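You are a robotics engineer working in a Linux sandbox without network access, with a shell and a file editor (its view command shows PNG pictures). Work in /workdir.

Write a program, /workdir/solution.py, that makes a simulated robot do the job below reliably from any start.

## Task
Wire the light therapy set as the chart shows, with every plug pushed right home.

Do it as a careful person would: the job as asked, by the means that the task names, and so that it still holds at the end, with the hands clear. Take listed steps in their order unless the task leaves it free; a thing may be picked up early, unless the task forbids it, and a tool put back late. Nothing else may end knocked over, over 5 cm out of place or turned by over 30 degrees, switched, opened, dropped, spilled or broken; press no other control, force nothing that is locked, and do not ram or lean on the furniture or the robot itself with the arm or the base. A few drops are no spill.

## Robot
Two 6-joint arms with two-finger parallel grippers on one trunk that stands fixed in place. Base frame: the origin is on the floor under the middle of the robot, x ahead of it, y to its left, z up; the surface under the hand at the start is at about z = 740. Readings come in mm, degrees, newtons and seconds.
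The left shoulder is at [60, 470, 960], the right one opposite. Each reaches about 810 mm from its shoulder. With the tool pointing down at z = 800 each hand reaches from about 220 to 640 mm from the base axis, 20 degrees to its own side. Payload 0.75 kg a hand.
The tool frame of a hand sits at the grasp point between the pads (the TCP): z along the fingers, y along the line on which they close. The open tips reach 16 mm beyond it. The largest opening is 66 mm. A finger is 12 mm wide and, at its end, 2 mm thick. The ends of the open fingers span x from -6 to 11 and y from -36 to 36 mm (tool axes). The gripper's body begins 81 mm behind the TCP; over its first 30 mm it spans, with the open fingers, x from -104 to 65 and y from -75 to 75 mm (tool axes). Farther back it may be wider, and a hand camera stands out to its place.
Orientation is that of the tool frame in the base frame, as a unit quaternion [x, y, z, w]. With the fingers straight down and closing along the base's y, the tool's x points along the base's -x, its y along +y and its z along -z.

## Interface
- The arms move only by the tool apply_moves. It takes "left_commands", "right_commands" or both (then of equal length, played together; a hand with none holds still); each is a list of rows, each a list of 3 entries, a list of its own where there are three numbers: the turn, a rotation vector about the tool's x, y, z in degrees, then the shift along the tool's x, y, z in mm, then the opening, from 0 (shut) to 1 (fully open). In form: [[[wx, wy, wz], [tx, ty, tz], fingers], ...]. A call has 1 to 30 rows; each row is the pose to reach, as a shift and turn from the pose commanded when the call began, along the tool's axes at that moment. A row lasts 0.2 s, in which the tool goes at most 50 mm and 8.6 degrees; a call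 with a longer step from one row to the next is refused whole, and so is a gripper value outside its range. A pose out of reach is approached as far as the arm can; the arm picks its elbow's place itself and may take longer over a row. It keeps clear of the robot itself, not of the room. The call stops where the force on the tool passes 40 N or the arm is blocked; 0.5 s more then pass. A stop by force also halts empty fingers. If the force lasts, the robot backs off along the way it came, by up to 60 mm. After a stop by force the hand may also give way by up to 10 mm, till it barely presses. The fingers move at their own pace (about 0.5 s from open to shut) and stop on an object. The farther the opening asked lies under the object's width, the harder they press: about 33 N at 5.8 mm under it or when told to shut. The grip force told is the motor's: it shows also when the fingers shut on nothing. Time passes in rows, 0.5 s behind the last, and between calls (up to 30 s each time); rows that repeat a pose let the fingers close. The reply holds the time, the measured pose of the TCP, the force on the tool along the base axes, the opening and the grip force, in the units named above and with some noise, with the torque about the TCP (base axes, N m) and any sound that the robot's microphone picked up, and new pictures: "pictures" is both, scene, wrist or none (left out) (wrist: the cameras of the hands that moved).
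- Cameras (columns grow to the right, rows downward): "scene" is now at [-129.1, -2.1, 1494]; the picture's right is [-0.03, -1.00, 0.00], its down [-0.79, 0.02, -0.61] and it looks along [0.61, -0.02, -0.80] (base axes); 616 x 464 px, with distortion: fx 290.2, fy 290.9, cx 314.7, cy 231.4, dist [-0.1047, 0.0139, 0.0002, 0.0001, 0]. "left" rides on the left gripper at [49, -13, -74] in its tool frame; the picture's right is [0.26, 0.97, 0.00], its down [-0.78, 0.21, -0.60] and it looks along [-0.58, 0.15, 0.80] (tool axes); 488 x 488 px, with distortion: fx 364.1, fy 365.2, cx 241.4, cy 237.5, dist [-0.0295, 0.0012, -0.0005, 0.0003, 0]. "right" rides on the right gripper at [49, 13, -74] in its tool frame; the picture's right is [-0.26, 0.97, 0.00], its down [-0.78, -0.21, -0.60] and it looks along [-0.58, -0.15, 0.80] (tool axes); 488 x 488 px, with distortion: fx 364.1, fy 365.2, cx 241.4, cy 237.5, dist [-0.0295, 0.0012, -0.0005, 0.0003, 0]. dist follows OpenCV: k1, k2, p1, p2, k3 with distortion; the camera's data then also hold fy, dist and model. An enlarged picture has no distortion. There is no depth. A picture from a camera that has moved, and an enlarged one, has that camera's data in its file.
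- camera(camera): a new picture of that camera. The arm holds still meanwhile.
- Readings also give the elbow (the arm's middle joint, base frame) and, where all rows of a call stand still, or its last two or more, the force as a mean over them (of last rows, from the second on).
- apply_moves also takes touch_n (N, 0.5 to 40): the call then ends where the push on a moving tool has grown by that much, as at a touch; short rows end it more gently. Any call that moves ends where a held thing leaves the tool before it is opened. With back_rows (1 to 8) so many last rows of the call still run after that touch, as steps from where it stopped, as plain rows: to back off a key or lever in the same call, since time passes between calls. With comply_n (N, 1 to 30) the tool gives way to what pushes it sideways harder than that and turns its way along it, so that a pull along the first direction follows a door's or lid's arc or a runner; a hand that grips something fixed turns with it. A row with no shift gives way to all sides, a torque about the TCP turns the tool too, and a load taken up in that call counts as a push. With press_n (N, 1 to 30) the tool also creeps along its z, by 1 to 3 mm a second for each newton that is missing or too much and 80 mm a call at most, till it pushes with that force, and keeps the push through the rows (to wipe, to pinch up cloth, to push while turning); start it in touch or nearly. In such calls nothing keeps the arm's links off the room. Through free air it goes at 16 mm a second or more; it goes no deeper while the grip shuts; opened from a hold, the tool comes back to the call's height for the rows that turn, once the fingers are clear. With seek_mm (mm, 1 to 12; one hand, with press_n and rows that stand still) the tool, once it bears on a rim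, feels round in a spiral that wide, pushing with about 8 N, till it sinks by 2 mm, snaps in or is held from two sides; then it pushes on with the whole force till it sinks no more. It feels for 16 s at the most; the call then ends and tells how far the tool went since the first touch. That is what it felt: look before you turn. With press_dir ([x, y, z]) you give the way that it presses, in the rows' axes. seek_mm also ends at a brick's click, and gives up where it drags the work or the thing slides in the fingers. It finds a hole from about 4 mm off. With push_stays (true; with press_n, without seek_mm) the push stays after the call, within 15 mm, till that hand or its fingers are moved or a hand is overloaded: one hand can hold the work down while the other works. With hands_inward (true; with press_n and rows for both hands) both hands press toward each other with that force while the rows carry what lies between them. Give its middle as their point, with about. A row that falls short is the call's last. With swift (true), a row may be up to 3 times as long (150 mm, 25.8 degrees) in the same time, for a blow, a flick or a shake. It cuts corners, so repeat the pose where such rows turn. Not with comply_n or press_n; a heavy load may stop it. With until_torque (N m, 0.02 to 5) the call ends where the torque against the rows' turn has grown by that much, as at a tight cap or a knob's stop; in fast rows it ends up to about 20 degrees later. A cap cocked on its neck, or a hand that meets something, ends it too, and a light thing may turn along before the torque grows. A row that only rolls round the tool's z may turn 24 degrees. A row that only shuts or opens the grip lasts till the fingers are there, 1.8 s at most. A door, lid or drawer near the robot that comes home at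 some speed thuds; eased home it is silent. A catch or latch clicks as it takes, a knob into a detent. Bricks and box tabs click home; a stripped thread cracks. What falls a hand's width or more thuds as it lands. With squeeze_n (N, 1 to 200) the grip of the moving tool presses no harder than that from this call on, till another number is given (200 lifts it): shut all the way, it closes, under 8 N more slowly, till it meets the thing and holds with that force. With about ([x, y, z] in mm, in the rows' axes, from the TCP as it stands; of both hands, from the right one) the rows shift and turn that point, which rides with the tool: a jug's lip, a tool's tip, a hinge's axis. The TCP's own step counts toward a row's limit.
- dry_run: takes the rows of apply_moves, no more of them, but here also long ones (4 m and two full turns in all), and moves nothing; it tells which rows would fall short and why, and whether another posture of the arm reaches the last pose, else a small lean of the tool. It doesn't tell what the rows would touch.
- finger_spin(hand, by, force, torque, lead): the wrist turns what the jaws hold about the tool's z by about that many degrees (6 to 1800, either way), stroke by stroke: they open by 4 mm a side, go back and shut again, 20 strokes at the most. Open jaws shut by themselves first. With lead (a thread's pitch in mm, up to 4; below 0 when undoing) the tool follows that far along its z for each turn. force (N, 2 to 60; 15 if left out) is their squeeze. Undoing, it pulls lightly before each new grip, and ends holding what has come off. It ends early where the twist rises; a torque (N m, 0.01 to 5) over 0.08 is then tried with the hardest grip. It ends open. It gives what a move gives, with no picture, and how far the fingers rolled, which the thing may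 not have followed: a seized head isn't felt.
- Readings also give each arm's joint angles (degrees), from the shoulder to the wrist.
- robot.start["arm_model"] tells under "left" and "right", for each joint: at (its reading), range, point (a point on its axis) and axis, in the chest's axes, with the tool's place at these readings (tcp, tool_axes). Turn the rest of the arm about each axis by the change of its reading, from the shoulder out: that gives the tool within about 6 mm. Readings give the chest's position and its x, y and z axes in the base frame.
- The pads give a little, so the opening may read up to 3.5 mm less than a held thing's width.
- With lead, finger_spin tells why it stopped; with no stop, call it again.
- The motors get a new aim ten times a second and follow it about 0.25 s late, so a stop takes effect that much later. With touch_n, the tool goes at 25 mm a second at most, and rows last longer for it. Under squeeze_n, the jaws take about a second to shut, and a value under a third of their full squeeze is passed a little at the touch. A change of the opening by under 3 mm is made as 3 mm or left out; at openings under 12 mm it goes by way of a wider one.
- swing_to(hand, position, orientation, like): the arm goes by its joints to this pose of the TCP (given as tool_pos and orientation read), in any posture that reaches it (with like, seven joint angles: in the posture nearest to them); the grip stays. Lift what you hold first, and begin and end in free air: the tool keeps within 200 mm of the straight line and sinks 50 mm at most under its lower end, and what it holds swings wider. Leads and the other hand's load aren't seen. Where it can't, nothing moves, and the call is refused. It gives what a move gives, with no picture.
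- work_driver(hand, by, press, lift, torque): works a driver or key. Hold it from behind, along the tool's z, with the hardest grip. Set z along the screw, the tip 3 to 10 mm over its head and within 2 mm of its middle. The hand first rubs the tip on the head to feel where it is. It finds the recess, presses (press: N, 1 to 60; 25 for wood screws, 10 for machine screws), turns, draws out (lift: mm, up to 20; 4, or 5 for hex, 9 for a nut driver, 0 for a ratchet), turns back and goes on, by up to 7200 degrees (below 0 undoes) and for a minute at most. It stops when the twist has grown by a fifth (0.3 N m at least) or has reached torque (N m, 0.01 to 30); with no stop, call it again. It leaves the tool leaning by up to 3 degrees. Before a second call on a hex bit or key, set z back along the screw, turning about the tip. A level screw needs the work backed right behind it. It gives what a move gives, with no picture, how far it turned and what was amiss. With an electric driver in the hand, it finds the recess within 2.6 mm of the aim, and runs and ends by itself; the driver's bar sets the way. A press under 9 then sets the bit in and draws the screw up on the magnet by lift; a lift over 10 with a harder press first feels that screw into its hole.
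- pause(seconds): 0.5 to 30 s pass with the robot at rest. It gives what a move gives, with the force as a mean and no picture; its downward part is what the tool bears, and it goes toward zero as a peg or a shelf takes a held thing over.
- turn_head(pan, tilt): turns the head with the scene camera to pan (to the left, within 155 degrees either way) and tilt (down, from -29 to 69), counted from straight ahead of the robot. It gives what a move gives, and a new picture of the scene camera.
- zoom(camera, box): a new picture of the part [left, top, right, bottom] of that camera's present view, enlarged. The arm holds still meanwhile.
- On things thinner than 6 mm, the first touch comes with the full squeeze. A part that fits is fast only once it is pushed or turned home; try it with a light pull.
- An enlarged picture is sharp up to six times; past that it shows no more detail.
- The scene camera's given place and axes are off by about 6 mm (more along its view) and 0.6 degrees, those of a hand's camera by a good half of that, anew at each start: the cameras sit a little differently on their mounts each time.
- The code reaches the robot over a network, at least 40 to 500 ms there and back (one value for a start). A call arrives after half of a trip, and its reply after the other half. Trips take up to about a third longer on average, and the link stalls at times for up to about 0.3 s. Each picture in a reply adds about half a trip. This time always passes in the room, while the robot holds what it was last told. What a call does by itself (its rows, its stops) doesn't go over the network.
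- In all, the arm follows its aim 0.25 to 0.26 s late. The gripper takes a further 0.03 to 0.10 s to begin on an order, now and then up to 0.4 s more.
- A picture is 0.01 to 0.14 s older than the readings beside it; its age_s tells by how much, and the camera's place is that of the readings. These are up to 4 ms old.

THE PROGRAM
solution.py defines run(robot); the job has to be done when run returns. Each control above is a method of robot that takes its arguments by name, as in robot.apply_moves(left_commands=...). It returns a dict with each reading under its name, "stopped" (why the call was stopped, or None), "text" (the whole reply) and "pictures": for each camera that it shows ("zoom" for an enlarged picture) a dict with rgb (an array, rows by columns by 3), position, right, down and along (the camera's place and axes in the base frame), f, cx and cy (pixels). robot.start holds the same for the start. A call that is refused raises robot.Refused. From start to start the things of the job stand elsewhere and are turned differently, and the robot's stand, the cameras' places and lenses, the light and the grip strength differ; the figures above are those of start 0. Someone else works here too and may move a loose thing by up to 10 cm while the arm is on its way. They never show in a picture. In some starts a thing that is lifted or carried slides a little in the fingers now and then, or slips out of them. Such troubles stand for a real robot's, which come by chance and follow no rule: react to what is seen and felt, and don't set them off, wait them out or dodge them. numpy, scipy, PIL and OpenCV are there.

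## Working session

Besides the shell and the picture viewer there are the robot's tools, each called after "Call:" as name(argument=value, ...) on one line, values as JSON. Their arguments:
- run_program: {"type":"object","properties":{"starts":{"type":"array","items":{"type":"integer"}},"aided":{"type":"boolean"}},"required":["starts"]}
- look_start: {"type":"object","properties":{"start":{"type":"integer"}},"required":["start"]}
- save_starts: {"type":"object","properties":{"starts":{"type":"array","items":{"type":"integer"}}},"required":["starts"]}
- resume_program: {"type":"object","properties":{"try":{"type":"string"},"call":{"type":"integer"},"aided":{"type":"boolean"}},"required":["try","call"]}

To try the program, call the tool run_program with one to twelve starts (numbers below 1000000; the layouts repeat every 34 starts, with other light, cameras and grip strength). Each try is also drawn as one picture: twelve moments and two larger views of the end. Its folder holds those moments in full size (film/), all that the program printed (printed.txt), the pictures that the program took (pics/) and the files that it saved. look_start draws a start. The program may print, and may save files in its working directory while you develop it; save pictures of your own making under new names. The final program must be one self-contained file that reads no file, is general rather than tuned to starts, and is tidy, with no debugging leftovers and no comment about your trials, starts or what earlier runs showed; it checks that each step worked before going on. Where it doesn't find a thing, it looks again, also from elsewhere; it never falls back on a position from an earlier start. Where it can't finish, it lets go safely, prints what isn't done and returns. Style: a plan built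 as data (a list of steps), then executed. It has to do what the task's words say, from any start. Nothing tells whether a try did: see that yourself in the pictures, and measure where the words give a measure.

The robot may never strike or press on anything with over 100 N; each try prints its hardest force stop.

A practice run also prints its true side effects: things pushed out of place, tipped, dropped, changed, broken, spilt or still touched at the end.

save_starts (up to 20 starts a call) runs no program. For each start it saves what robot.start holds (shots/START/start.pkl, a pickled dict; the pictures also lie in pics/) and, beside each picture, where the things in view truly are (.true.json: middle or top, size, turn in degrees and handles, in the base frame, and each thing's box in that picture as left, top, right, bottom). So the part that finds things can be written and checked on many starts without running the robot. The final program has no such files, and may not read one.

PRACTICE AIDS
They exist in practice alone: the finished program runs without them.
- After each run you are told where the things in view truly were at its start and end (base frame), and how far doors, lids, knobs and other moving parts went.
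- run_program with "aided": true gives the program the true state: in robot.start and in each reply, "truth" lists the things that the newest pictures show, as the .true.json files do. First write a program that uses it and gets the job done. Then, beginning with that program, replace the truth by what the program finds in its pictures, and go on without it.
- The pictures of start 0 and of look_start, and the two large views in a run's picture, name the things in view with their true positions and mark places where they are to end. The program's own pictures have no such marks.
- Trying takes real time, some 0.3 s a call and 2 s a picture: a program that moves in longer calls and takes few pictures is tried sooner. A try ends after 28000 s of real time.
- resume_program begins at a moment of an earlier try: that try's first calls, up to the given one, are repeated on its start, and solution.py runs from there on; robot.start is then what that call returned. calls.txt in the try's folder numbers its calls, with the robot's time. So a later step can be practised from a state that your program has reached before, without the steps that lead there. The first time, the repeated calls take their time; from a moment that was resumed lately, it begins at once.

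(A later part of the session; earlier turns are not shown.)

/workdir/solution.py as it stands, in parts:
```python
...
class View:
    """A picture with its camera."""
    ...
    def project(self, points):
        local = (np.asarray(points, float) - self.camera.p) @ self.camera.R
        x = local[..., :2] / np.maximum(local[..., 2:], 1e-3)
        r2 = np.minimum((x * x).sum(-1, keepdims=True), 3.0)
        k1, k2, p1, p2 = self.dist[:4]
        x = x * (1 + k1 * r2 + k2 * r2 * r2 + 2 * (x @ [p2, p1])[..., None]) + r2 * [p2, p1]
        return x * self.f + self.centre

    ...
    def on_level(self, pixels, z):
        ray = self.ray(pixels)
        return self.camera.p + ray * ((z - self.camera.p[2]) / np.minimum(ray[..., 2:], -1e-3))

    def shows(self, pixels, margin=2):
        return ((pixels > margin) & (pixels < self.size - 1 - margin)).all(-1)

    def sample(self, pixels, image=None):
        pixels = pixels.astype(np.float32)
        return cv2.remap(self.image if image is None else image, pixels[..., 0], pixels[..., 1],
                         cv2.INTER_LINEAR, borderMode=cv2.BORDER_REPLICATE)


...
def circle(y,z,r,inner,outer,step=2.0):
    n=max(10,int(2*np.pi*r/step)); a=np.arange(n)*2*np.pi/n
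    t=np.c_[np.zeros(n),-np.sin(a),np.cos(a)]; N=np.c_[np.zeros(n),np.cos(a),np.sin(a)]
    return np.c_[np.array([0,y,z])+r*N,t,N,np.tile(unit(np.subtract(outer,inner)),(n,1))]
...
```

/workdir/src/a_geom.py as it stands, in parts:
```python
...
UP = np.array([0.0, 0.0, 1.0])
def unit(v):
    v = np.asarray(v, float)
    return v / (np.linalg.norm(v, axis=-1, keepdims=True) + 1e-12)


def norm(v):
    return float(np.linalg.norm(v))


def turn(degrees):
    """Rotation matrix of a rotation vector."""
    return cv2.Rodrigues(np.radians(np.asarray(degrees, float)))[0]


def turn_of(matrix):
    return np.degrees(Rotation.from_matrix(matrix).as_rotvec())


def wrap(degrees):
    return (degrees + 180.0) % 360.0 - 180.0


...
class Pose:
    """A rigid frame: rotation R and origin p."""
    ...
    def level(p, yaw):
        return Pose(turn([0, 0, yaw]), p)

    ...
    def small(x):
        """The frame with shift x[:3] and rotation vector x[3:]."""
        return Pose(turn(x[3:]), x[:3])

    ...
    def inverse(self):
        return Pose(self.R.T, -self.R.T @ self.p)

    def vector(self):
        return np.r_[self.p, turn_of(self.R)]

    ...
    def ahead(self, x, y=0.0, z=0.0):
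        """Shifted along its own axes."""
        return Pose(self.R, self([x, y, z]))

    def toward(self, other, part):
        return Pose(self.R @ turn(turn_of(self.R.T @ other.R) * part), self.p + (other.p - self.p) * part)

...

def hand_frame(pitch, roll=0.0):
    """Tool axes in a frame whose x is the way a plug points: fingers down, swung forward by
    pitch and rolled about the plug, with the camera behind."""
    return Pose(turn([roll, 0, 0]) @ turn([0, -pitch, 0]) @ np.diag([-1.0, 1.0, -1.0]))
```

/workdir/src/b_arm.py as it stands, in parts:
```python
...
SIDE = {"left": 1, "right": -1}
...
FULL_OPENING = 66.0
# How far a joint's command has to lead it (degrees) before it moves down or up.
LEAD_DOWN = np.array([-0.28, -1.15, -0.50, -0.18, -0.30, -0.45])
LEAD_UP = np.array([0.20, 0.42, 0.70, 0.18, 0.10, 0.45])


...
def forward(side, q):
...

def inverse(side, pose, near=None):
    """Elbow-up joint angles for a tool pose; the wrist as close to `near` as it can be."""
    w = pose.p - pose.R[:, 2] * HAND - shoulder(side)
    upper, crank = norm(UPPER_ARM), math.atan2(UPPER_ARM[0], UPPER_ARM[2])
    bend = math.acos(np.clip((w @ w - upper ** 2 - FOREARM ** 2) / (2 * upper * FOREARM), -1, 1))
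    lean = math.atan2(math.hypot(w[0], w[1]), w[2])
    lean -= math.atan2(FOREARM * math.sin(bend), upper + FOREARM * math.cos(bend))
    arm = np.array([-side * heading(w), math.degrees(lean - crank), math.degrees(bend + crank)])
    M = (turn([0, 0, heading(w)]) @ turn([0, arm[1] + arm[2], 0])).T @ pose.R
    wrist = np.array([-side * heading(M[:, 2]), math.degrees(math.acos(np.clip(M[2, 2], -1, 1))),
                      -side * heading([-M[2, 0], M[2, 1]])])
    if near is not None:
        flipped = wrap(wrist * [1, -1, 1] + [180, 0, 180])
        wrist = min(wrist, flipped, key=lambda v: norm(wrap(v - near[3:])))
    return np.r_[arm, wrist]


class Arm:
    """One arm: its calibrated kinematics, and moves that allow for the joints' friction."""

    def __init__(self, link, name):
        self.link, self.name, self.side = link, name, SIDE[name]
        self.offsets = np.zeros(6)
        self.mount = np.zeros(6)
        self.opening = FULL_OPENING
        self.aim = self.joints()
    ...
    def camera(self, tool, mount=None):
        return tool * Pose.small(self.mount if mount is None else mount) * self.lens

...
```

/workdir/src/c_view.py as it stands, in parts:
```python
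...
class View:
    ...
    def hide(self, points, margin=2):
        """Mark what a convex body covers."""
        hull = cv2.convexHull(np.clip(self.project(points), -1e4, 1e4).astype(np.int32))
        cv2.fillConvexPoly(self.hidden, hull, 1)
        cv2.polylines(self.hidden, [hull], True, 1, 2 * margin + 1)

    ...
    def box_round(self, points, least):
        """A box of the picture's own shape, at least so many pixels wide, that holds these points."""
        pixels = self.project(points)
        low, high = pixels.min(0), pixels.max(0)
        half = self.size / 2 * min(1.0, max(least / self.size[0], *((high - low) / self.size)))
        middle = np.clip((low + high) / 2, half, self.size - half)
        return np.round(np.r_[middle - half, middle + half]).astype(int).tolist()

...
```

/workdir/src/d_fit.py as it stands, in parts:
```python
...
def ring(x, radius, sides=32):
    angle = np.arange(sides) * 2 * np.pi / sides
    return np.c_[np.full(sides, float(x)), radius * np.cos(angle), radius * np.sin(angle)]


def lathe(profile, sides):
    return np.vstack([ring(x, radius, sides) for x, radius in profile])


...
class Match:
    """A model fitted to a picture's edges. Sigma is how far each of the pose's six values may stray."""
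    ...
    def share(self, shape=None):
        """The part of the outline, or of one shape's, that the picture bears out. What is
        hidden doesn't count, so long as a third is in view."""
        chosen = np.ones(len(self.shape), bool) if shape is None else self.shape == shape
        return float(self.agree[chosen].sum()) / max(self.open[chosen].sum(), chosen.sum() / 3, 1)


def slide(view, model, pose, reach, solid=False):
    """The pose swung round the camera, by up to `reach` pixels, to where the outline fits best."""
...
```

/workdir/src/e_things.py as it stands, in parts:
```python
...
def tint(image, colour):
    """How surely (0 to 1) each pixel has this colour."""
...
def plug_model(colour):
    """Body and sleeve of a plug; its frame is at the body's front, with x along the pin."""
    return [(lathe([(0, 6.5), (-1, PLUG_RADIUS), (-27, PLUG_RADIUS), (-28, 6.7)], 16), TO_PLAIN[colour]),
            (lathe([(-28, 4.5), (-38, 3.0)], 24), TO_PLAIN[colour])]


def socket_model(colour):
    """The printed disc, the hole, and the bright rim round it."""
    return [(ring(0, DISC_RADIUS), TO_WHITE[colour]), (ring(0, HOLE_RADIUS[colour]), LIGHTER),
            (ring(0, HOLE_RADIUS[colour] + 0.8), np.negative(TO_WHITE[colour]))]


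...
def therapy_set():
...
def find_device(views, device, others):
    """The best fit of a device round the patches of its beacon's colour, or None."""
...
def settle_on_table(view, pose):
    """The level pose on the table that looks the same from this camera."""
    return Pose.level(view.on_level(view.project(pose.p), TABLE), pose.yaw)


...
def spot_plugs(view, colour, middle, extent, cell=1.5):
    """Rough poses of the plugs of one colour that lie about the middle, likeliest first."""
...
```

View /workdir/dev/m.png

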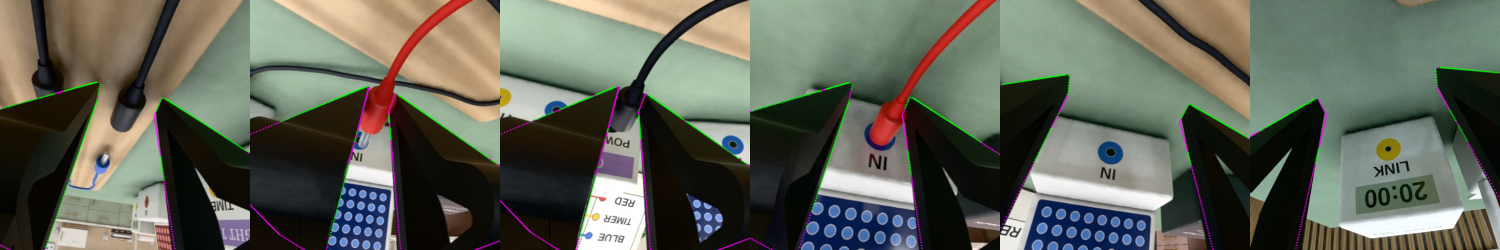

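```bash
cd /workdir && python3 - <<'E'
s=open('src/b_arm.py').read()
head=s[:s.index('class Arm:')]
head=head.replace('''# How far a joint's command has to lead it (degrees) before it moves down or up.
LEAD_DOWN = np.array([-0.28, -1.15, -0.50, -0.18, -0.30, -0.45])
LEAD_UP = np.array([0.20, 0.42, 0.70, 0.18, 0.10, 0.45])
''','''# How far a joint's command has to lead it (degrees) before it moves down or up, to begin with.
LEADS = np.array([[-0.28, -0.9, -0.4, -0.25, -0.3, -0.35], [0.2, 0.3, 0.5, 0.2, 0.1, 0.35]])
JOINT_STIFFNESS = np.array([1.3, 4.6, 4.0, 0.7, 0.9, 0.4])  # N m a degree
FINGER = np.array([(-6, 0, 16), (6, 0, 16), (-6, 2, 16), (6, 2, 16),
                   (-23, 6, -55), (23, 6, -55), (-6, 20, -55), (22, 30, -55)], float)
PALM = np.array([(x, y, z) for x in np.linspace(-104, 65, 8) for y in np.linspace(-75, 75, 7) for z in (-81, -111)])


def fingers(opening):
    """The corners of the finger on the tool's +y side, and of the other."""
    return [(FINGER + [0, opening / 2, 0]) * [1, side, 1] for side in (1, -1)]
''')
head=head.replace('''def inverse(side, pose, near=None):
    """Elbow-up joint angles for a tool pose; the wrist as close to `near` as it can be."""''','''def inverse(side, pose):
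    """Joint angles for a tool pose, with the elbow up and the wrist bent down."""''')
head=head.replace('''    if near is not None:
        flipped = wrap(wrist * [1, -1, 1] + [180, 0, 180])
        wrist = min(wrist, flipped, key=lambda v: norm(wrap(v - near[3:])))
''','')
body='''class Setback(Exception):
    """A step went wrong; it may be tried again."""


class Link:
    """The robot, with its latest readings and what it has heard."""

    def __init__(self, robot):
        self.robot, self.last, self.snaps = robot, robot.start, 0

    def call(self, name, **arguments):
        reply = getattr(self.robot, name)(**arguments)
        record(name, arguments, reply)
        if "left_tool_pos" in reply:
            self.last = reply
        self.snaps += sum("snap" in line for line in reply["text"].splitlines() if line.startswith("heard"))
        return reply


class Arm:
    """One arm: its calibrated kinematics, and moves that allow for its soft joints and their friction."""

    def __init__(self, link, name):
        self.link, self.name, self.side = link, name, SIDE[name]
        self.offsets, self.mount = np.zeros(6), np.zeros(6)
        self.leads, self.opening = LEADS.copy(), FULL_OPENING
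        self.aim = self.joints()
        self.wide = View(link.last["pictures"][name])
        self.lens = self.reading().inverse() * self.wide.camera

    def value(self, key):
        return self.link.last[f"{self.name}_{key}"]

    def reading(self):
        return Pose(Rotation.from_quat(self.value("orientation")).as_matrix(), self.value("tool_pos"))

    def joints(self):
        return inverse(self.side, self.reading())

    def pose(self):
        """Where the tool truly is."""
        return forward(self.side, self.joints() + self.offsets)

    def solve(self, pose):
        """The joint readings at which the tool truly has this pose."""
        return inverse(self.side, pose) - self.offsets

    def strain(self, pose):
        """How awkward a pose is: 0 for an easy one, infinite where the arm can't work in it."""
        q = self.solve(pose)
        room = np.array([67 - q[1], q[2] - 22, 150 - abs(q[3]), q[4] - 11, 122 - q[4], 170 - abs(q[5])])
        return math.inf if room.min() < 0 else float(np.sum((np.maximum(18 - room, 0) / 9) ** 2))

    def look(self, points=None, least=150):
        """A picture from the hand's camera, enlarged round some points if they are given."""
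        if points is None:
            picture = self.link.call("camera", camera=self.name)["pictures"][self.name]
        else:
            self.wide.camera = self.pose() * Pose.small(self.mount) * self.lens
            picture = self.link.call("zoom", camera=self.name, box=self.wide.box_round(points, least))["pictures"]["zoom"]
        return self.view(picture)

    def view(self, picture):
        view = View(picture)
        view.joints = inverse(self.side, view.camera * self.lens.inverse())
        view.tool = forward(self.side, view.joints + self.offsets)
        view.camera = view.tool * Pose.small(self.mount) * self.lens
        return view

    def hide_fingers(self, view, both=True):
        """Mark what the fingers cover; the one on the camera's side always counts."""
        near, far = fingers(self.value("width") + (1.5 if self.opening == 0 else 0))[::-self.side]
        for finger in (near, far) if both else (near,):
            view.hide(view.tool(finger))
        return view

    def send(self, aims):
        """Play joint aims as rows, with rows put in between where a step is too long."""
        poses, rows = [forward(self.side, self.aim)], []
        for q in aims:
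            start, goal = poses[-1], forward(self.side, q)
            count = steps_between(start, goal, 45, 8)
            poses += [start.toward(goal, k / count) for k in range(1, count + 1)]
        for first in range(0, len(poses) - 1, 30):
            steps = [(poses[first].inverse() * pose).vector() for pose in poses[first + 1:first + 31]]
            rows = [[step[3:].tolist(), step[:3].tolist(), self.opening / FULL_OPENING] for step in steps]
            stopped = self.link.call("apply_moves", **{f"{self.name}_commands": rows})["stopped"]
            if stopped:
                self.aim = self.joints()
                raise Setback(f"the {self.name} arm was stopped: {stopped}")
        self.aim = aims[-1]

    def follow(self, poses, push=None, learn=True):
        """Go through the poses, each joint's aim leading it by its friction. Push is a force and
        the point at which it is to act. In free air, what is left of the miss corrects the leads."""
        q, aims, way = self.joints(), [], np.zeros(6)
        for pose in poses:
            goal = self.solve(pose)
            way = np.clip(way + (goal - q) / 0.08, -1, 1)
            aims.append(goal + self.leads.mean(0) + way * (self.leads[1] - self.leads[0]) / 2)
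            q = goal
        if push is not None:
            aims[-1] = aims[-1] + self.torques(q, *push) / JOINT_STIFFNESS
        self.send(aims + aims[-1:])
        trace("      leads", self.aim - self.joints(), "miss", q - self.joints(), way)  # dev
        if learn and push is None:
            miss = np.clip(q - self.joints(), -0.6, 0.6)
            self.leads += miss * (0.45 + 0.25 * np.array([-way, way]))
            self.leads[1] = np.maximum(self.leads[1], self.leads[0] + 0.1)

    def torques(self, q, force, point):
        local = forward(self.side, q + self.offsets).inverse()(point)
        shifts = [forward(self.side, q + self.offsets + d)(local) - point for d in np.eye(6) * 0.01]
        return np.array(shifts) @ force / 1000 / math.radians(0.01)

    def line(self, goal, step):
        """Poses along the straight line to a goal; the hand turns as evenly moving joints turn it."""
        start, q, end = self.pose(), self.joints(), self.solve(goal)
        count = max(steps_between(start, goal, step, 6), math.ceil(abs(end - q).max() / 8))
        return [Pose(forward(self.side, q + (end - q) * part + self.offsets).R, start.p + (goal.p - start.p) * part)
                for part in np.arange(1, count + 1) / count]

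    def go(self, goal, step=30.0, **options):
        self.follow(self.line(goal, step), **options)

    def grip(self, opening):
        self.opening = opening
        self.send([self.aim] * 3)

'''
open('src/b_arm.py','w').write(head+body)
s=open('src/a_geom.py').read()
s=s.replace('''def hand_frame(''','''def steps_between(start, goal, shift, degrees):
    return max(1, math.ceil(norm(goal.p - start.p) / shift), math.ceil(norm(turn_of(start.R.T @ goal.R)) / degrees))


def hand_frame(''')
open('src/a_geom.py','w').write(s)
E
cat > src/f_job.py <<'E'

# ---------------------------------------------------------------- the job

GRIP_BACK = 17.0  # from the front of a plug's body to where the fingers hold it
PICK_OPENING = 26.0
PITCHES, ROLLS = range(5, 51, 5), (0, -12, 12, -24, 24, -36, 36)
IN_HAND_VIEW = (6, 6, 4, 0.6, 0.6, 3)  # how far a device may lie from where a hand's camera expects it
SCENE_TILES = ([30, 140, 338, 372], [278, 140, 586, 372])


def grip_frame(pitch):
    """The tool in the frame of a lying plug, with the fingertips just clear of what it lies on."""
    tilt = math.radians(pitch)
    depth = 16 + (6 * abs(math.sin(tilt)) - PLUG_RADIUS + 0.7) / math.cos(tilt)
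    return (Pose(p=[-GRIP_BACK, 0, 0]) * hand_frame(pitch)).ahead(0, 0, -depth)


def rolled(pose, degrees):
    return pose * Pose(turn([degrees, 0, 0]))


def upright(plug, up=UP):
    """The same plug with its frame rolled so that z is as near `up` as can be."""
    y = unit(np.cross(up, plug.R[:, 0]))
    return Pose(np.c_[plug.R[:, 0], y, np.cross(plug.R[:, 0], y)], plug.p)


def facing(point, orientation, distance):
    """The tool pose with these axes that has the point in the middle of its camera's picture."""
    return Pose(orientation.R, point).ahead(*(np.array([0.62, 0, -0.78]) * distance - [49, 0, -74]))


def match_plug(view, colour, pose, sigma, reach, prior=None):
    """Fit a plug near a pose, trying its facets in several positions."""
    model = plug_model(colour)
    start = slide(view, model, pose, reach, solid=True)
    rough = Match(view, model, start, sigma, (14, 10, 6, 4), solid=True, prior=pose)
    return max((Match(view, model, rolled(rough.pose, roll), sigma, (4, 3, 2, 2), solid=True, prior=rolled(pose, roll))
                for roll in (-7.5, 0, 7.5)), key=lambda match: match.share(0))


class Job:
    def __init__(self, robot):
        self.link = Link(robot)
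        self.arms = [Arm(self.link, name) for name in SIDE]
        self.devices = therapy_set()
        self.plugged, self.views, self.false_plugs = set(), [], []

    # -- getting about

    def clearance(self, tool, opening=PICK_OPENING):
        """The hand's distance from the nearest device."""
        points = tool(np.vstack([PALM, *fingers(opening), *[(f[:4] + f[4:]) / 2 for f in fingers(opening)]]))
        return min([device.clearance(points).min() for device in self.devices.values() if device.pose] + [99])

    def effort(self, arm, tools, opening=PICK_OPENING):
        """How awkward the worst of these poses is, for the arm's reach and for the room round the hand."""
        strain = max(arm.strain(tool) for tool in tools)
        if strain == math.inf:
            return strain
        room = min(self.clearance(tool, opening) for tool in tools)
        return math.inf if room < 3 else strain + (max(10 - room, 0) / 4) ** 2

    def travel(self, arm, goal, step=35.0):
        """Go to a pose along the lowest arch that clears the devices."""
        line = arm.line(goal, step)
        ends = min(self.clearance(arm.pose(), arm.opening), self.clearance(goal, arm.opening))
        for height in (0, 30, 60, 100, 150):
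            rises = np.minimum(2.5 * np.sin(np.linspace(0, np.pi, len(line) + 1)[1:]), 1) * height
            poses = [pose.moved(UP * rise) for pose, rise in zip(line, rises)]
            if min(self.clearance(pose, arm.opening) for pose in poses) >= min(20, ends - 1):
                break
        arm.follow(poses)

    def park(self, arm):
        rest = Pose(p=[250, 380 * arm.side, 1050]) * hand_frame(0)
        if norm(arm.pose().p - rest.p) > 40:
            if arm.pose().p[2] < TABLE + 110:
                arm.go(arm.pose().moved([0, 0, 50]), learn=False)
            arm.opening = FULL_OPENING
            self.travel(arm, rest, 42)

    # -- looking

    def survey(self):
        """With both arms out of the way, look the table over and bring the devices' places up to date."""
        for arm in self.arms:
            self.park(arm)
        self.views = [View(self.link.call("zoom", camera="scene", box=box)["pictures"]["zoom"]) for box in SCENE_TILES]
        placed = []
        for device in self.devices.values():
            match = None
            if device.pose:
                guess = Pose.level([*device.pose.p[:2], TABLE], device.pose.yaw)
                match = max((Match(view, device.model, settle_on_table(view, slide(view, device.model, guess, 12)),
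                                   ON_TABLE, (6, 4, 2, 2)) for view in self.views), key=lambda m: m.agree.sum())
            if not match or match.share() < 0.45:
                match = find_device(self.views, device, placed)
            trace("survey", device.name, match and (match.pose.p, round(match.pose.yaw, 1), round(match.share(), 2)))
            if not match or match.share() < 0.35:
                raise Setback(f"the {device.name} is not to be seen")
            device.pose = match.pose
            placed.append(device)

    def loose_plugs(self, colour):
        """The plugs of one colour that the last survey shows lying about, surest first."""
        found = []
        for view in self.views:
            taken = [view.on_level(view.project(self.devices[name].socket(shade).ahead(-14).p), BOARD_TOP + PLUG_RADIUS)
                     for name, shade in self.plugged] + self.false_plugs
            for score, pose in spot_plugs(view, colour, (470, 0), (250, 620)):
                middle = pose.ahead(-14).p
                under = min(device.clearance([pose.ahead(-14).moved([0, 0, -10]).p])[0] for device in self.devices.values())
                if under > 4 and all(norm((middle - p)[:2]) > 18 for p in taken):
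                    match = Match(view, plug_model(colour), pose, (3, 3, 0.1, 0.1, 0.1, 8), (3, 2, 2), solid=True)
                    found.append((score + 0.3 * match.share(0), match.pose))
        plugs = []
        for score, pose in sorted(found, key=lambda pair: -pair[0]):
            trace("  candidate", colour, score, pose.p, pose.yaw)
            if score > max(0.75, max(s for s, _ in found) - 0.15) and all(norm(pose.p - p.p) > 16 for p in plugs):
                plugs.append(pose)
        return plugs[:2]

    def calibrate(self, arm):
        """Find the offsets of the arm's joints and of its camera, from views of devices that stand still."""
        outer = self.devices["power pack" if arm.side > 0 else "timer"]
        stands = [(self.devices["controller"], [(0, 10, 0, 300), (-50, 20, 0, 270), (-25, 38, 0, 230), (0, 28, -22, 210),
                                                (0, 28, 22, 210), (-15, 15, 0, 190), (15, 25, 15, 220)]),
                  (outer, [(0, 0, 0, 250), (-30, 12, 0, 190), (20, 5, 20, 190)])]
        sights, grips = [], []
        for index, (device, stances) in enumerate(stands):
            guess = device.pose
            target = guess([0, 30 * arm.side if len(device.sockets) > 1 else 0, 45])
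            for yaw, pitch, roll, distance in stances:
                tools = [facing(target, Pose.level(target, guess.yaw + (yaw - more) * arm.side)
                                * hand_frame(pitch + more / 3, roll * arm.side), distance) for more in (0, 15, 30, -15)]
                tools = [tool for tool in tools if arm.strain(tool) < 4 and self.clearance(tool, FULL_OPENING) > 25]
                if not tools:
                    continue
                self.travel(arm, tools[0])
                view = arm.look()
                hand = Match(view, [(finger, LIGHTER) for finger in fingers(FULL_OPENING)], view.tool,
                             (3, 3, 3, 0.4, 0.4, 0.4), (16, 10, 5, 3, 2))
                arm.hide_fingers(view)
                start = slide(view, device.model, guess, 70 if len(sights) < 2 else 40)
                match = Match(view, device.model, start, (15, 15, 15, 5, 5, 5), (14, 10, 6, 4, 3, 2, 2))
                trace("cal", device.name, (yaw, pitch, roll), round(match.share(), 2), (guess.inverse() * match.pose).vector(),
                      (view.tool.inverse() * hand.pose).vector(), round(hand.share(), 2))
                if match.share() > 0.45:
                    sights.append((index, view.joints, view.camera.inverse() * match.pose, match.firmness))
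                    grips.append(view.camera.inverse() * hand.pose)
                    guess = self.adjust(arm, [device.pose for device, _ in stands], sights, grips)[index]
        if len(sights) < 4:
            raise Setback(f"the {arm.name} hand's camera could not be calibrated")

    @staticmethod
    def adjust(arm, places, sights, grips):
        """Fit the arm's offsets, and the devices' places as this arm sees them, to all sights so far."""
        floor = np.diag(np.square([0.5, 0.5, 0.5, 0.2, 0.2, 0.2]))
        weights = [np.linalg.cholesky(np.linalg.inv(np.linalg.inv(firm + 1e-3 * np.eye(6)) + floor)).T for *_, firm in sights]
        hand = np.median([(arm.lens * grip).p for grip in grips], axis=0)

        def moved(x):
            return [place * Pose.level([dx, dy, 0], turned) for place, (dx, dy, turned) in zip(places, x[12:].reshape(-1, 3))]

        def misses(x):
            mount, poses = Pose.small(x[6:12]), moved(x)
            seen = [weight @ (poses[index].inverse() * forward(arm.side, q + x[:6]) * mount * arm.lens * sight).vector()
                    for (index, q, sight, _), weight in zip(sights, weights)]
            return np.r_[np.ravel(seen), mount(hand) / 0.8, x / ([3] * 9 + [0.4] * 3 + [8, 8, 2] * len(places))]

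        fit = least_squares(misses, np.r_[arm.offsets, arm.mount, np.zeros(3 * len(places))], loss="soft_l1", f_scale=2)
        arm.offsets, arm.mount = fit.x[:6], fit.x[6:12]
        trace("   ", fit.x, round(fit.cost, 1))
        return moved(fit.x)

    def inspect(self, arm, device, colour):
        """Look at a socket from close by with the empty hand, and note just where its device stands."""
        socket = device.socket(colour)
        tools = [facing(socket.p, Pose.level(socket.p, socket.yaw - yaw * arm.side) * hand_frame(pitch), 190)
                 for yaw in (0, 15, -15, 30) for pitch in (15, 25, 5, 35)]
        arm.opening = FULL_OPENING
        self.travel(arm, min(tools, key=lambda tool: max(self.effort(arm, [tool], FULL_OPENING), 1)))
        view = arm.hide_fingers(arm.look())
        match = Match(view, device.model, slide(view, device.model, device.pose, 40), IN_HAND_VIEW)
        trace("inspect", device.name, round(match.share(), 2), (device.pose.inverse() * match.pose).vector(), match.pose.p)
        if match.share() < 0.4:
            raise Setback(f"the {device.name} is not where it was")
        device.pose = match.pose

    # -- planning

    def pick_effort(self, arm, plug, pitch):
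        tool = plug * grip_frame(pitch)
        return self.effort(arm, [tool, tool.ahead(0, 0, -60), tool.moved([0, 0, 50])])

    def insert_effort(self, arm, socket, colour, grip, roll):
        home = rolled(socket, roll)
        tools = [home * grip, home.ahead(-PIN_LENGTH[colour] - 45) * grip, (home * grip).ahead(0, 0, -45)]
        return self.effort(arm, tools) + 0.5 * arm.strain(home.ahead(12) * grip) + (roll / 25) ** 2

    def ways_in(self, socket, colour):
        """For each arm and pitch of the hand that can do it: the effort of plugging in, and the best roll."""
        ways = []
        for arm in self.arms:
            for pitch in PITCHES:
                effort, roll = min((self.insert_effort(arm, socket, colour, grip_frame(pitch), roll), roll) for roll in ROLLS)
                if effort < math.inf:
                    ways.append((effort + ((pitch - 22) / 15) ** 2, arm, pitch, roll))
        return ways

    def best_way(self, plug, ways):
        return min(((effort + self.pick_effort(arm, plug, pitch), arm, pitch, roll) for effort, arm, pitch, roll in ways),
                   key=lambda way: way[0], default=(math.inf,))

    def free_spots(self, colour):
        """Places and headings at which a plug can be laid on flat, bare ground, with their clutter."""
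        grid = np.dstack([*np.meshgrid(np.arange(230, 560, 2.0), np.arange(-400, 400, 2.0), indexing="ij"),
                          np.full((165, 400), BOARD_TOP)])
        image = np.zeros(grid.shape, np.float32)
        for view in self.views:
            pixels = view.project(grid)
            image[view.shows(pixels)] = view.sample(pixels)[view.shows(pixels)]
        clutter = np.max([tint(image, shade) * (0.5 if shade == colour else 1) for shade in PIN_LENGTH], axis=0)
        wood = (image[..., 0] > 1.15 * image[..., 2]).astype(float)
        patch = np.array([(x, y, 0) for x in range(-44, int(PIN_LENGTH[colour]) + 8, 2) for y in range(-20, 21, 2)])
        for x in range(300, 500, 15):
            for y in range(-240, 241, 20):
                for yaw in range(-90, 91, 30):
                    points = Pose.level([x, y, BOARD_TOP], yaw)(patch)
                    i, j = np.clip(np.round((points[:, :2] - grid[0, 0, :2]) / 2).astype(int), 0, [164, 399]).T
                    on_board = wood[i, j].mean()
                    cost = 60 * clutter[i, j].mean() + 15 * min(on_board, 1 - on_board)
                    if cost < 4 and min(device.clearance(points[::7]).min() for device in self.devices.values()) > 15:
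                        yield cost, Pose.level([x, y, (BOARD_TOP if on_board > 0.5 else TABLE) + PLUG_RADIUS], yaw)

    def plan_ferry(self, colour, plugs, ways):
        """Which arm carries which plug to where, so that it can then be taken with a grip that plugs it in."""
        takes = [(self.pick_effort(arm, plug, pitch) + ((pitch - 20) / 30) ** 2, arm, plug, pitch)
                 for arm in self.arms for plug in plugs for pitch in range(-30, 51, 10)]
        takes = sorted((take for take in takes if take[0] < math.inf), key=lambda take: take[0])[:8]
        ways, best = sorted(ways, key=lambda way: way[0])[:3], (math.inf,)
        for cost, spot in sorted(self.free_spots(colour), key=lambda pair: pair[0]):
            cost += max(self.best_way(spot * Pose.level([0, 0, 0], yaw), ways)[0] for yaw in (-20, 20))
            for effort, arm, plug, pitch in takes:
                total = cost + effort + norm(spot.p - plug.p) / 100 + abs(wrap(spot.yaw - plug.yaw)) / 60
                if total < best[0]:
                    best = min(best, (total + self.pick_effort(arm, spot, pitch), arm, plug, pitch, spot), key=lambda b: b[0])
        if best[0] == math.inf:
            raise Setback(f"no hand can bring a {colour} plug within reach")
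        return best[1:]

    # -- handling plugs

    def pick(self, arm, colour, plug, pitch):
        """Take up a lying plug; gives its pose in the tool's frame."""
        grip = grip_frame(pitch)
        arm.opening = 50
        self.travel(arm, (plug * grip).ahead(0, 0, -65))
        view = arm.hide_fingers(arm.look())
        spots = [pose for _, pose in spot_plugs(view, colour, plug.p, (55, 55), 1.0)[:3]] + [plug]
        matches = [match_plug(view, colour, pose, (8, 8, 6, 8, 3, 12), 15) for pose in spots]
        match = max(matches, key=lambda m: m.share(0) - norm(m.pose.p - plug.p) / 200)
        trace("hover", [round(m.share(0), 2) for m in matches], match.pose.p, (plug.inverse() * upright(match.pose)).vector())
        if match.share(0) < 0.5:
            self.false_plugs.append(plug.ahead(-14).p)
            raise Setback(f"no {colour} plug lies there")
        plug = upright(match.pose)
        if self.pick_effort(arm, plug, pitch) == math.inf:
            raise Setback(f"the {colour} plug now lies out of this grip's reach")
        arm.opening = PICK_OPENING
        arm.go((plug * grip).ahead(0, 0, -22), 15)
        view = arm.hide_fingers(arm.look(plug([[8, 0, 0], [-44, 0, 0]]), 170))
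        match = match_plug(view, colour, plug, (4, 4, 3, 8, 2, 5), 40)
        trace("close", round(match.share(0), 2), match.pose.p, (plug.inverse() * upright(match.pose)).vector())
        if match.share(0) < 0.5:
            raise Setback(f"the {colour} plug has moved")
        plug = upright(match.pose)
        tool = plug * grip
        for back in (10, 4):
            arm.go(tool.ahead(0, 0, -back), 8)
        for _ in range(3):
            arm.go(tool, learn=False)
            trace("down", arm.pose().p - tool.p, arm.value("wrist_force"))
            if abs(arm.pose().p[2] - tool.p[2]) < 1.0:
                break
        arm.grip(0)
        held = arm.pose().inverse() * plug
        held = Pose(grip.inverse().R, held.p * [1, 0, 1])
        trace("shut", arm.value("width"), held.p)
        if not 11 < arm.value("width") < 16:
            arm.grip(PICK_OPENING)
            raise Setback(f"the fingers did not shut on the {colour} plug alone")
        arm.go(arm.pose().moved([0, 0, 45]), 12)
        return held

    def holding(self, arm):
        return arm.opening == 0 and arm.value("width") > 9

    def lay_down(self, arm, held, spot):
        tool = spot * held.inverse()
        self.travel(arm, tool.moved([0, 0, 45]), 22)
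        arm.go(tool.moved([0, 0, 6]), 10)
        arm.go(tool.moved([0, 0, 0.5]), learn=False)
        arm.grip(PICK_OPENING)
        arm.go(arm.pose().ahead(0, 0, -45), 12)

    def sight(self, arm, device, colour, held, reach):
        """One picture of the held plug and of its socket: gives the plug's pose in the tool's frame."""
        if not self.holding(arm):
            raise Setback(f"the {colour} plug slipped out of the fingers")
        plug, socket, model = arm.pose() * held, device.socket(colour), plug_model(colour)
        view = arm.look(np.vstack([plug(model[1][0]), socket(ring(0, DISC_RADIUS + reach / 5))]))
        arm.hide_fingers(view, both=False)
        fit = match_plug(view, colour, view.tool * held, (3, 1, 2, 8, 4, 0.5), 30)
        plug = upright(fit.pose, np.cross(fit.pose.R[:, 0], view.tool.R[:, 1]))
        trace("sight plug", round(fit.share(0), 2), round(fit.share(1), 2), ((view.tool * held).inverse() * plug).vector())
        if fit.share(0) < 0.25:
            raise Setback(f"the {colour} plug has shifted in the fingers")
        arm.hide_fingers(view)
        for points in (model[0][0], model[1][0], lathe([(0, HOLE_RADIUS[colour] - 0.4), (PIN_LENGTH[colour], HOLE_RADIUS[colour] - 0.4)], 12)):
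            view.hide(plug(points))
        marks = socket_model(colour)
        match = Match(view, marks, slide(view, marks, socket, reach), (3, 3, 3, 0.01, 0.01, 0.01), (8, 5, 3, 2, 2), prior=socket)
        trace("sight socket", [round(match.share(k), 2) for k in range(3)], (socket.inverse() * match.pose).p)
        save(view, [fit, match])  # dev
        if match.share() < 0.3:
            raise Setback(f"the {device.name}'s socket is not where it was")
        device.pose = device.pose.moved(match.pose.p - socket.p)
        return view.tool.inverse() * plug

    def insert(self, arm, device, colour, held, roll):
        pin = PIN_LENGTH[colour]

        def tool(depth):
            return rolled(device.socket(colour), roll).ahead(depth - pin) * held.inverse()

        def tip():
            return (device.socket(colour).inverse() * arm.pose() * held)([pin, 0, 0])

        def show(tag):  # dev
            P = device.socket(colour).inverse() * arm.pose() * held  # dev
            trace(f"#{_N[0]}", tag, "tip", tip(), "tilt", np.degrees(P.R[1:, 0]), "F", device.pose.R.T @ arm.value("wrist_force"), tr(self.link, device.name, device.socket(colour).p, colour))  # dev

        self.travel(arm, tool(-55).moved([0, 0, 40]), 22)
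        arm.go(tool(-42).moved([0, 0, 7]), 12)
        held = self.sight(arm, device, colour, held, 45)
        arm.go(tool(-26), 8)
        arm.go(tool(-19))
        held = self.sight(arm, device, colour, held, 20)
        show("sighted")
        for attempt in range(6):
            for depth in (-12, -7, -3) if attempt == 0 else (-7, -3):
                arm.go(tool(depth))
                show(f"at {depth}")
            arm.go(tool(2), learn=False)
            show("poke 2")
            arm.go(tool(5), learn=False)
            show("poke 5")
            if tip()[0] < 3:
                arm.follow([tool(tip()[0] + 2)], push=(device.pose.R[:, 0] * 3, device.socket(colour).p))
                show("poke F")
            if tip()[0] > 3:
                break
            arm.look(device.socket(colour)(ring(0, 25)))
        else:
            raise Setback(f"the {colour} pin did not find the {device.name}'s socket")
        snaps, force = self.link.snaps, 0.0
        while self.link.snaps == snaps and force < 22 and tip()[0] < pin + 12:
            depth = tip()[0]
            arm.follow([tool(depth + (5 if force == 0 and depth < pin - 8 else 2))], push=(device.pose.R[:, 0] * force, device.socket(colour).p))
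            show(f"F={force}")
            if tip()[0] - depth < 1:
                force += 1.5
        arm.follow([arm.pose()], learn=False)
        show("relax")
        arm.grip(34)
        arm.go(arm.pose().ahead(0, 0, -30), 10)
        socket = device.socket(colour)
        view = arm.hide_fingers(arm.look(socket([[-44, 0, 0], [0, 0, 22], [0, 0, -15]]), 170))
        fit = match_plug(view, colour, socket, (6, 3, 3, 8, 2, 2), 50)
        view.hide(fit.pose(plug_model(colour)[0][0]))
        marks = socket_model(colour)[:1]
        match = Match(view, marks, fit.pose, (3, 3, 3, 0.01, 0.01, 0.01), (14, 8, 5, 3, 2, 2))
        save(view, [fit, match])  # dev
        trace("RESULT", device.name, colour, "snap", self.link.snaps - snaps, "force", force, "gap", (match.pose.inverse() * fit.pose).p, fit.share(0), match.share(), "moved", (socket.inverse() * fit.pose).vector())
        arm.go(arm.pose().ahead(0, 0, -25), 15)

    def connect(self, name, colour):
        device = self.devices[name]
        self.survey()
        plugs, ways = self.loose_plugs(colour), self.ways_in(device.socket(colour), colour)
        if not plugs:
            self.false_plugs.clear()
            raise Setback(f"no loose {colour} plug is to be seen")
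        (effort, *way), plug = min(((self.best_way(plug, ways), plug) for plug in plugs), key=lambda pair: pair[0][0])
        trace("way", effort, [w.name if isinstance(w, Arm) else w for w in way], plug.p, "least", min(w[0] for w in ways))
        if effort > min(w[0] for w in ways) + 6:
            arm, plug, pitch, spot = self.plan_ferry(colour, plugs, ways)
            trace("ferry", arm.name, plug.p, pitch, spot.p, spot.yaw)
            self.lay_down(arm, self.pick(arm, colour, plug, pitch), spot)
            return False
        arm, pitch, roll = way
        self.inspect(arm, device, colour)
        self.insert(arm, device, colour, self.pick(arm, colour, plug, pitch), roll)
        self.plugged.add((name, colour))
        return True


PLAN = [("controller", "black"), ("power pack", "black"), ("controller", "blue"), ("blue panel", "blue"),
        ("controller", "red"), ("red panel", "red"), ("controller", "yellow"), ("timer", "yellow")]


def run(robot):
    job = Job(robot)
    job.link.call("turn_head", pan=0, tilt=50)
    job.survey()
    for arm in job.arms:
        job.calibrate(arm)
        job.park(arm)
    for step in PLAN:
        for _ in range(3):
            trace("STEP", step)
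            try:
                if job.connect(*step):
                    break
            except Setback as setback:
                trace("SETBACK", setback)
                for arm in job.arms:
                    if arm.opening == 0:
                        arm.go(arm.pose().moved([-25, 0, 0]), 10, learn=False)
                        arm.grip(PICK_OPENING)
    job.survey()
E
cat > dev/trace.py <<'E'

import pickle, time
np.set_printoptions(suppress=True, linewidth=220, precision=2)
_LOG = open("trace.txt", "w"); _N = [0]
def trace(*a):
    print(*[np.round(x, 2) if isinstance(x, (float, np.floating)) else x for x in a], file=_LOG, flush=True)
def record(name, arguments, reply):
    _N[0] += 1
    r = dict(reply); r["pictures"] = {k: {a: b for a, b in p.items() if a != "rgb"} for k, p in reply.get("pictures", {}).items()}
    for k, p in reply.get("pictures", {}).items():
        cv2.imwrite(f"v{_N[0]:04d}_{k}.jpg", p["rgb"][..., ::-1], [cv2.IMWRITE_JPEG_QUALITY, 97])
    with open("calls.pkl", "ab") as f: pickle.dump((_N[0], name, arguments, r), f)
    skip = ("clock", "left_", "right_", "chest", "head", "left joints", "right joints", "taken")
    extra = [l for l in reply["text"].split("\n") if not l.startswith(skip) and "times; it has" not in l and l]
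    if extra or reply["stopped"]: trace(f"  #{_N[0]} {name}", reply["stopped"], extra)
def save(v, ms):
    im = np.ascontiguousarray(v.image[..., ::-1].astype(np.uint8))
    for m in ms:
        for p, a, o in zip(m.pixels, m.agree, m.open):
            if o: cv2.circle(im, tuple(np.round(p * 16).astype(int)), 14, (0, 255, 0) if a > .5 else (255, 0, 255), -1, cv2.LINE_AA, 4)
    cv2.imwrite(f"s{_N[0]:04d}.jpg", im); trace(f"  [s{_N[0]:04d}]")
def tr(link, name, p, colour):
    return [(t['name'][:10], [int(c) for c in t['centre']]) for t in link.last.get('truth', []) if 'centre' in t and ((t['name'] == colour + ' plug' and norm(t['centre'] - p) < 60) or all(w in t['name'] for w in name.split()))]
E
cat > dev/build.sh <<'E'
cd /workdir && cat src/*.py dev/trace.py "$@" > solution.py && python3 -m pyflakes solution.py 2>/dev/null; python3 -c "import ast;ast.parse(open('/workdir/solution.py').read())"
E
sh dev/build.sh
```

```text
(no output)
```

Call:
run_program(starts=[12], aided=true)

```text
start 12: the program ran to its end; ended at 609 s after 422 calls; force stops 0; side effects: none; picture: runs/013_start12/film.png
truly, at the start (base frame, mm): red lead middle [314.0, 183.0, 752.0]; red plug middle [294.0, 39.0, 756.0], turned -55.0 degrees; red plug middle [335.0, 40.0, 756.0], turned -5.0 degrees; yellow lead middle [316.0, -204.0, 752.0]; yellow plug middle [294.0, -69.0, 756.0], turned -174.0 degrees; yellow plug middle [336.0, -68.0, 756.0], turned -166.0 degrees; black lead middle [398.0, 184.0, 752.0]; black plug middle [377.0, 50.0, 756.0], turned -30.0 degrees; black plug middle [419.0, 51.0, 756.0], turned -92.0 degrees; blue lead middle [400.0, -204.0, 752.0]; blue plug middle [378.0, -60.0, 756.0], turned -5.0 degrees; blue plug middle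 [420.0, -60.0, 756.0], turned -172.0 degrees; lead board middle [357.0, -10.0, 744.0], turned -90.0 degrees; blue light panel middle [560.0, 218.0, 813.0], turned -71.0 degrees; red light panel middle [567.0, -214.0, 813.0], turned -91.0 degrees; light controller middle [590.0, 0.0, 782.0], turned -90.0 degrees
truly, at the end (base frame, mm): red lead middle [330.0, 28.0, 733.0]; red plug middle [207.0, 69.0, 576.0], turned 12.0 degrees; red plug middle [549.0, -59.0, 770.0], turned -92.0 degrees; yellow lead middle [475.0, -183.0, 758.0]; yellow plug middle [530.0, -339.0, 770.0], turned -87.0 degrees; yellow plug middle [552.0, -7.0, 770.0], turned -92.0 degrees; black lead middle [483.0, 245.0, 762.0]; black plug middle [553.0, 98.0, 770.0], turned -71.0 degrees; black plug middle [513.0, 365.0, 770.0], turned -61.0 degrees; blue lead middle [412.0, 92.0, 760.0]; blue plug middle [526.0, 214.0, 770.0], turned -73.0 degrees; blue plug middle [561.0, 44.0, 770.0], turned -92.0 degrees; session timer middle [585.0, -336.0, 782.0], turned -87.0 degrees; power pack middle [578.0, 387.0, 771.0], turned -73.0 degrees; red light panel middle [567.0, -214.0, 813.0], turned -91.0 degrees
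solution.py:555: RuntimeWarning: invalid value encountered in divide
  return sum(zone * weight / zone.sum() for zone, weight in zones).astype(np.float32)
```

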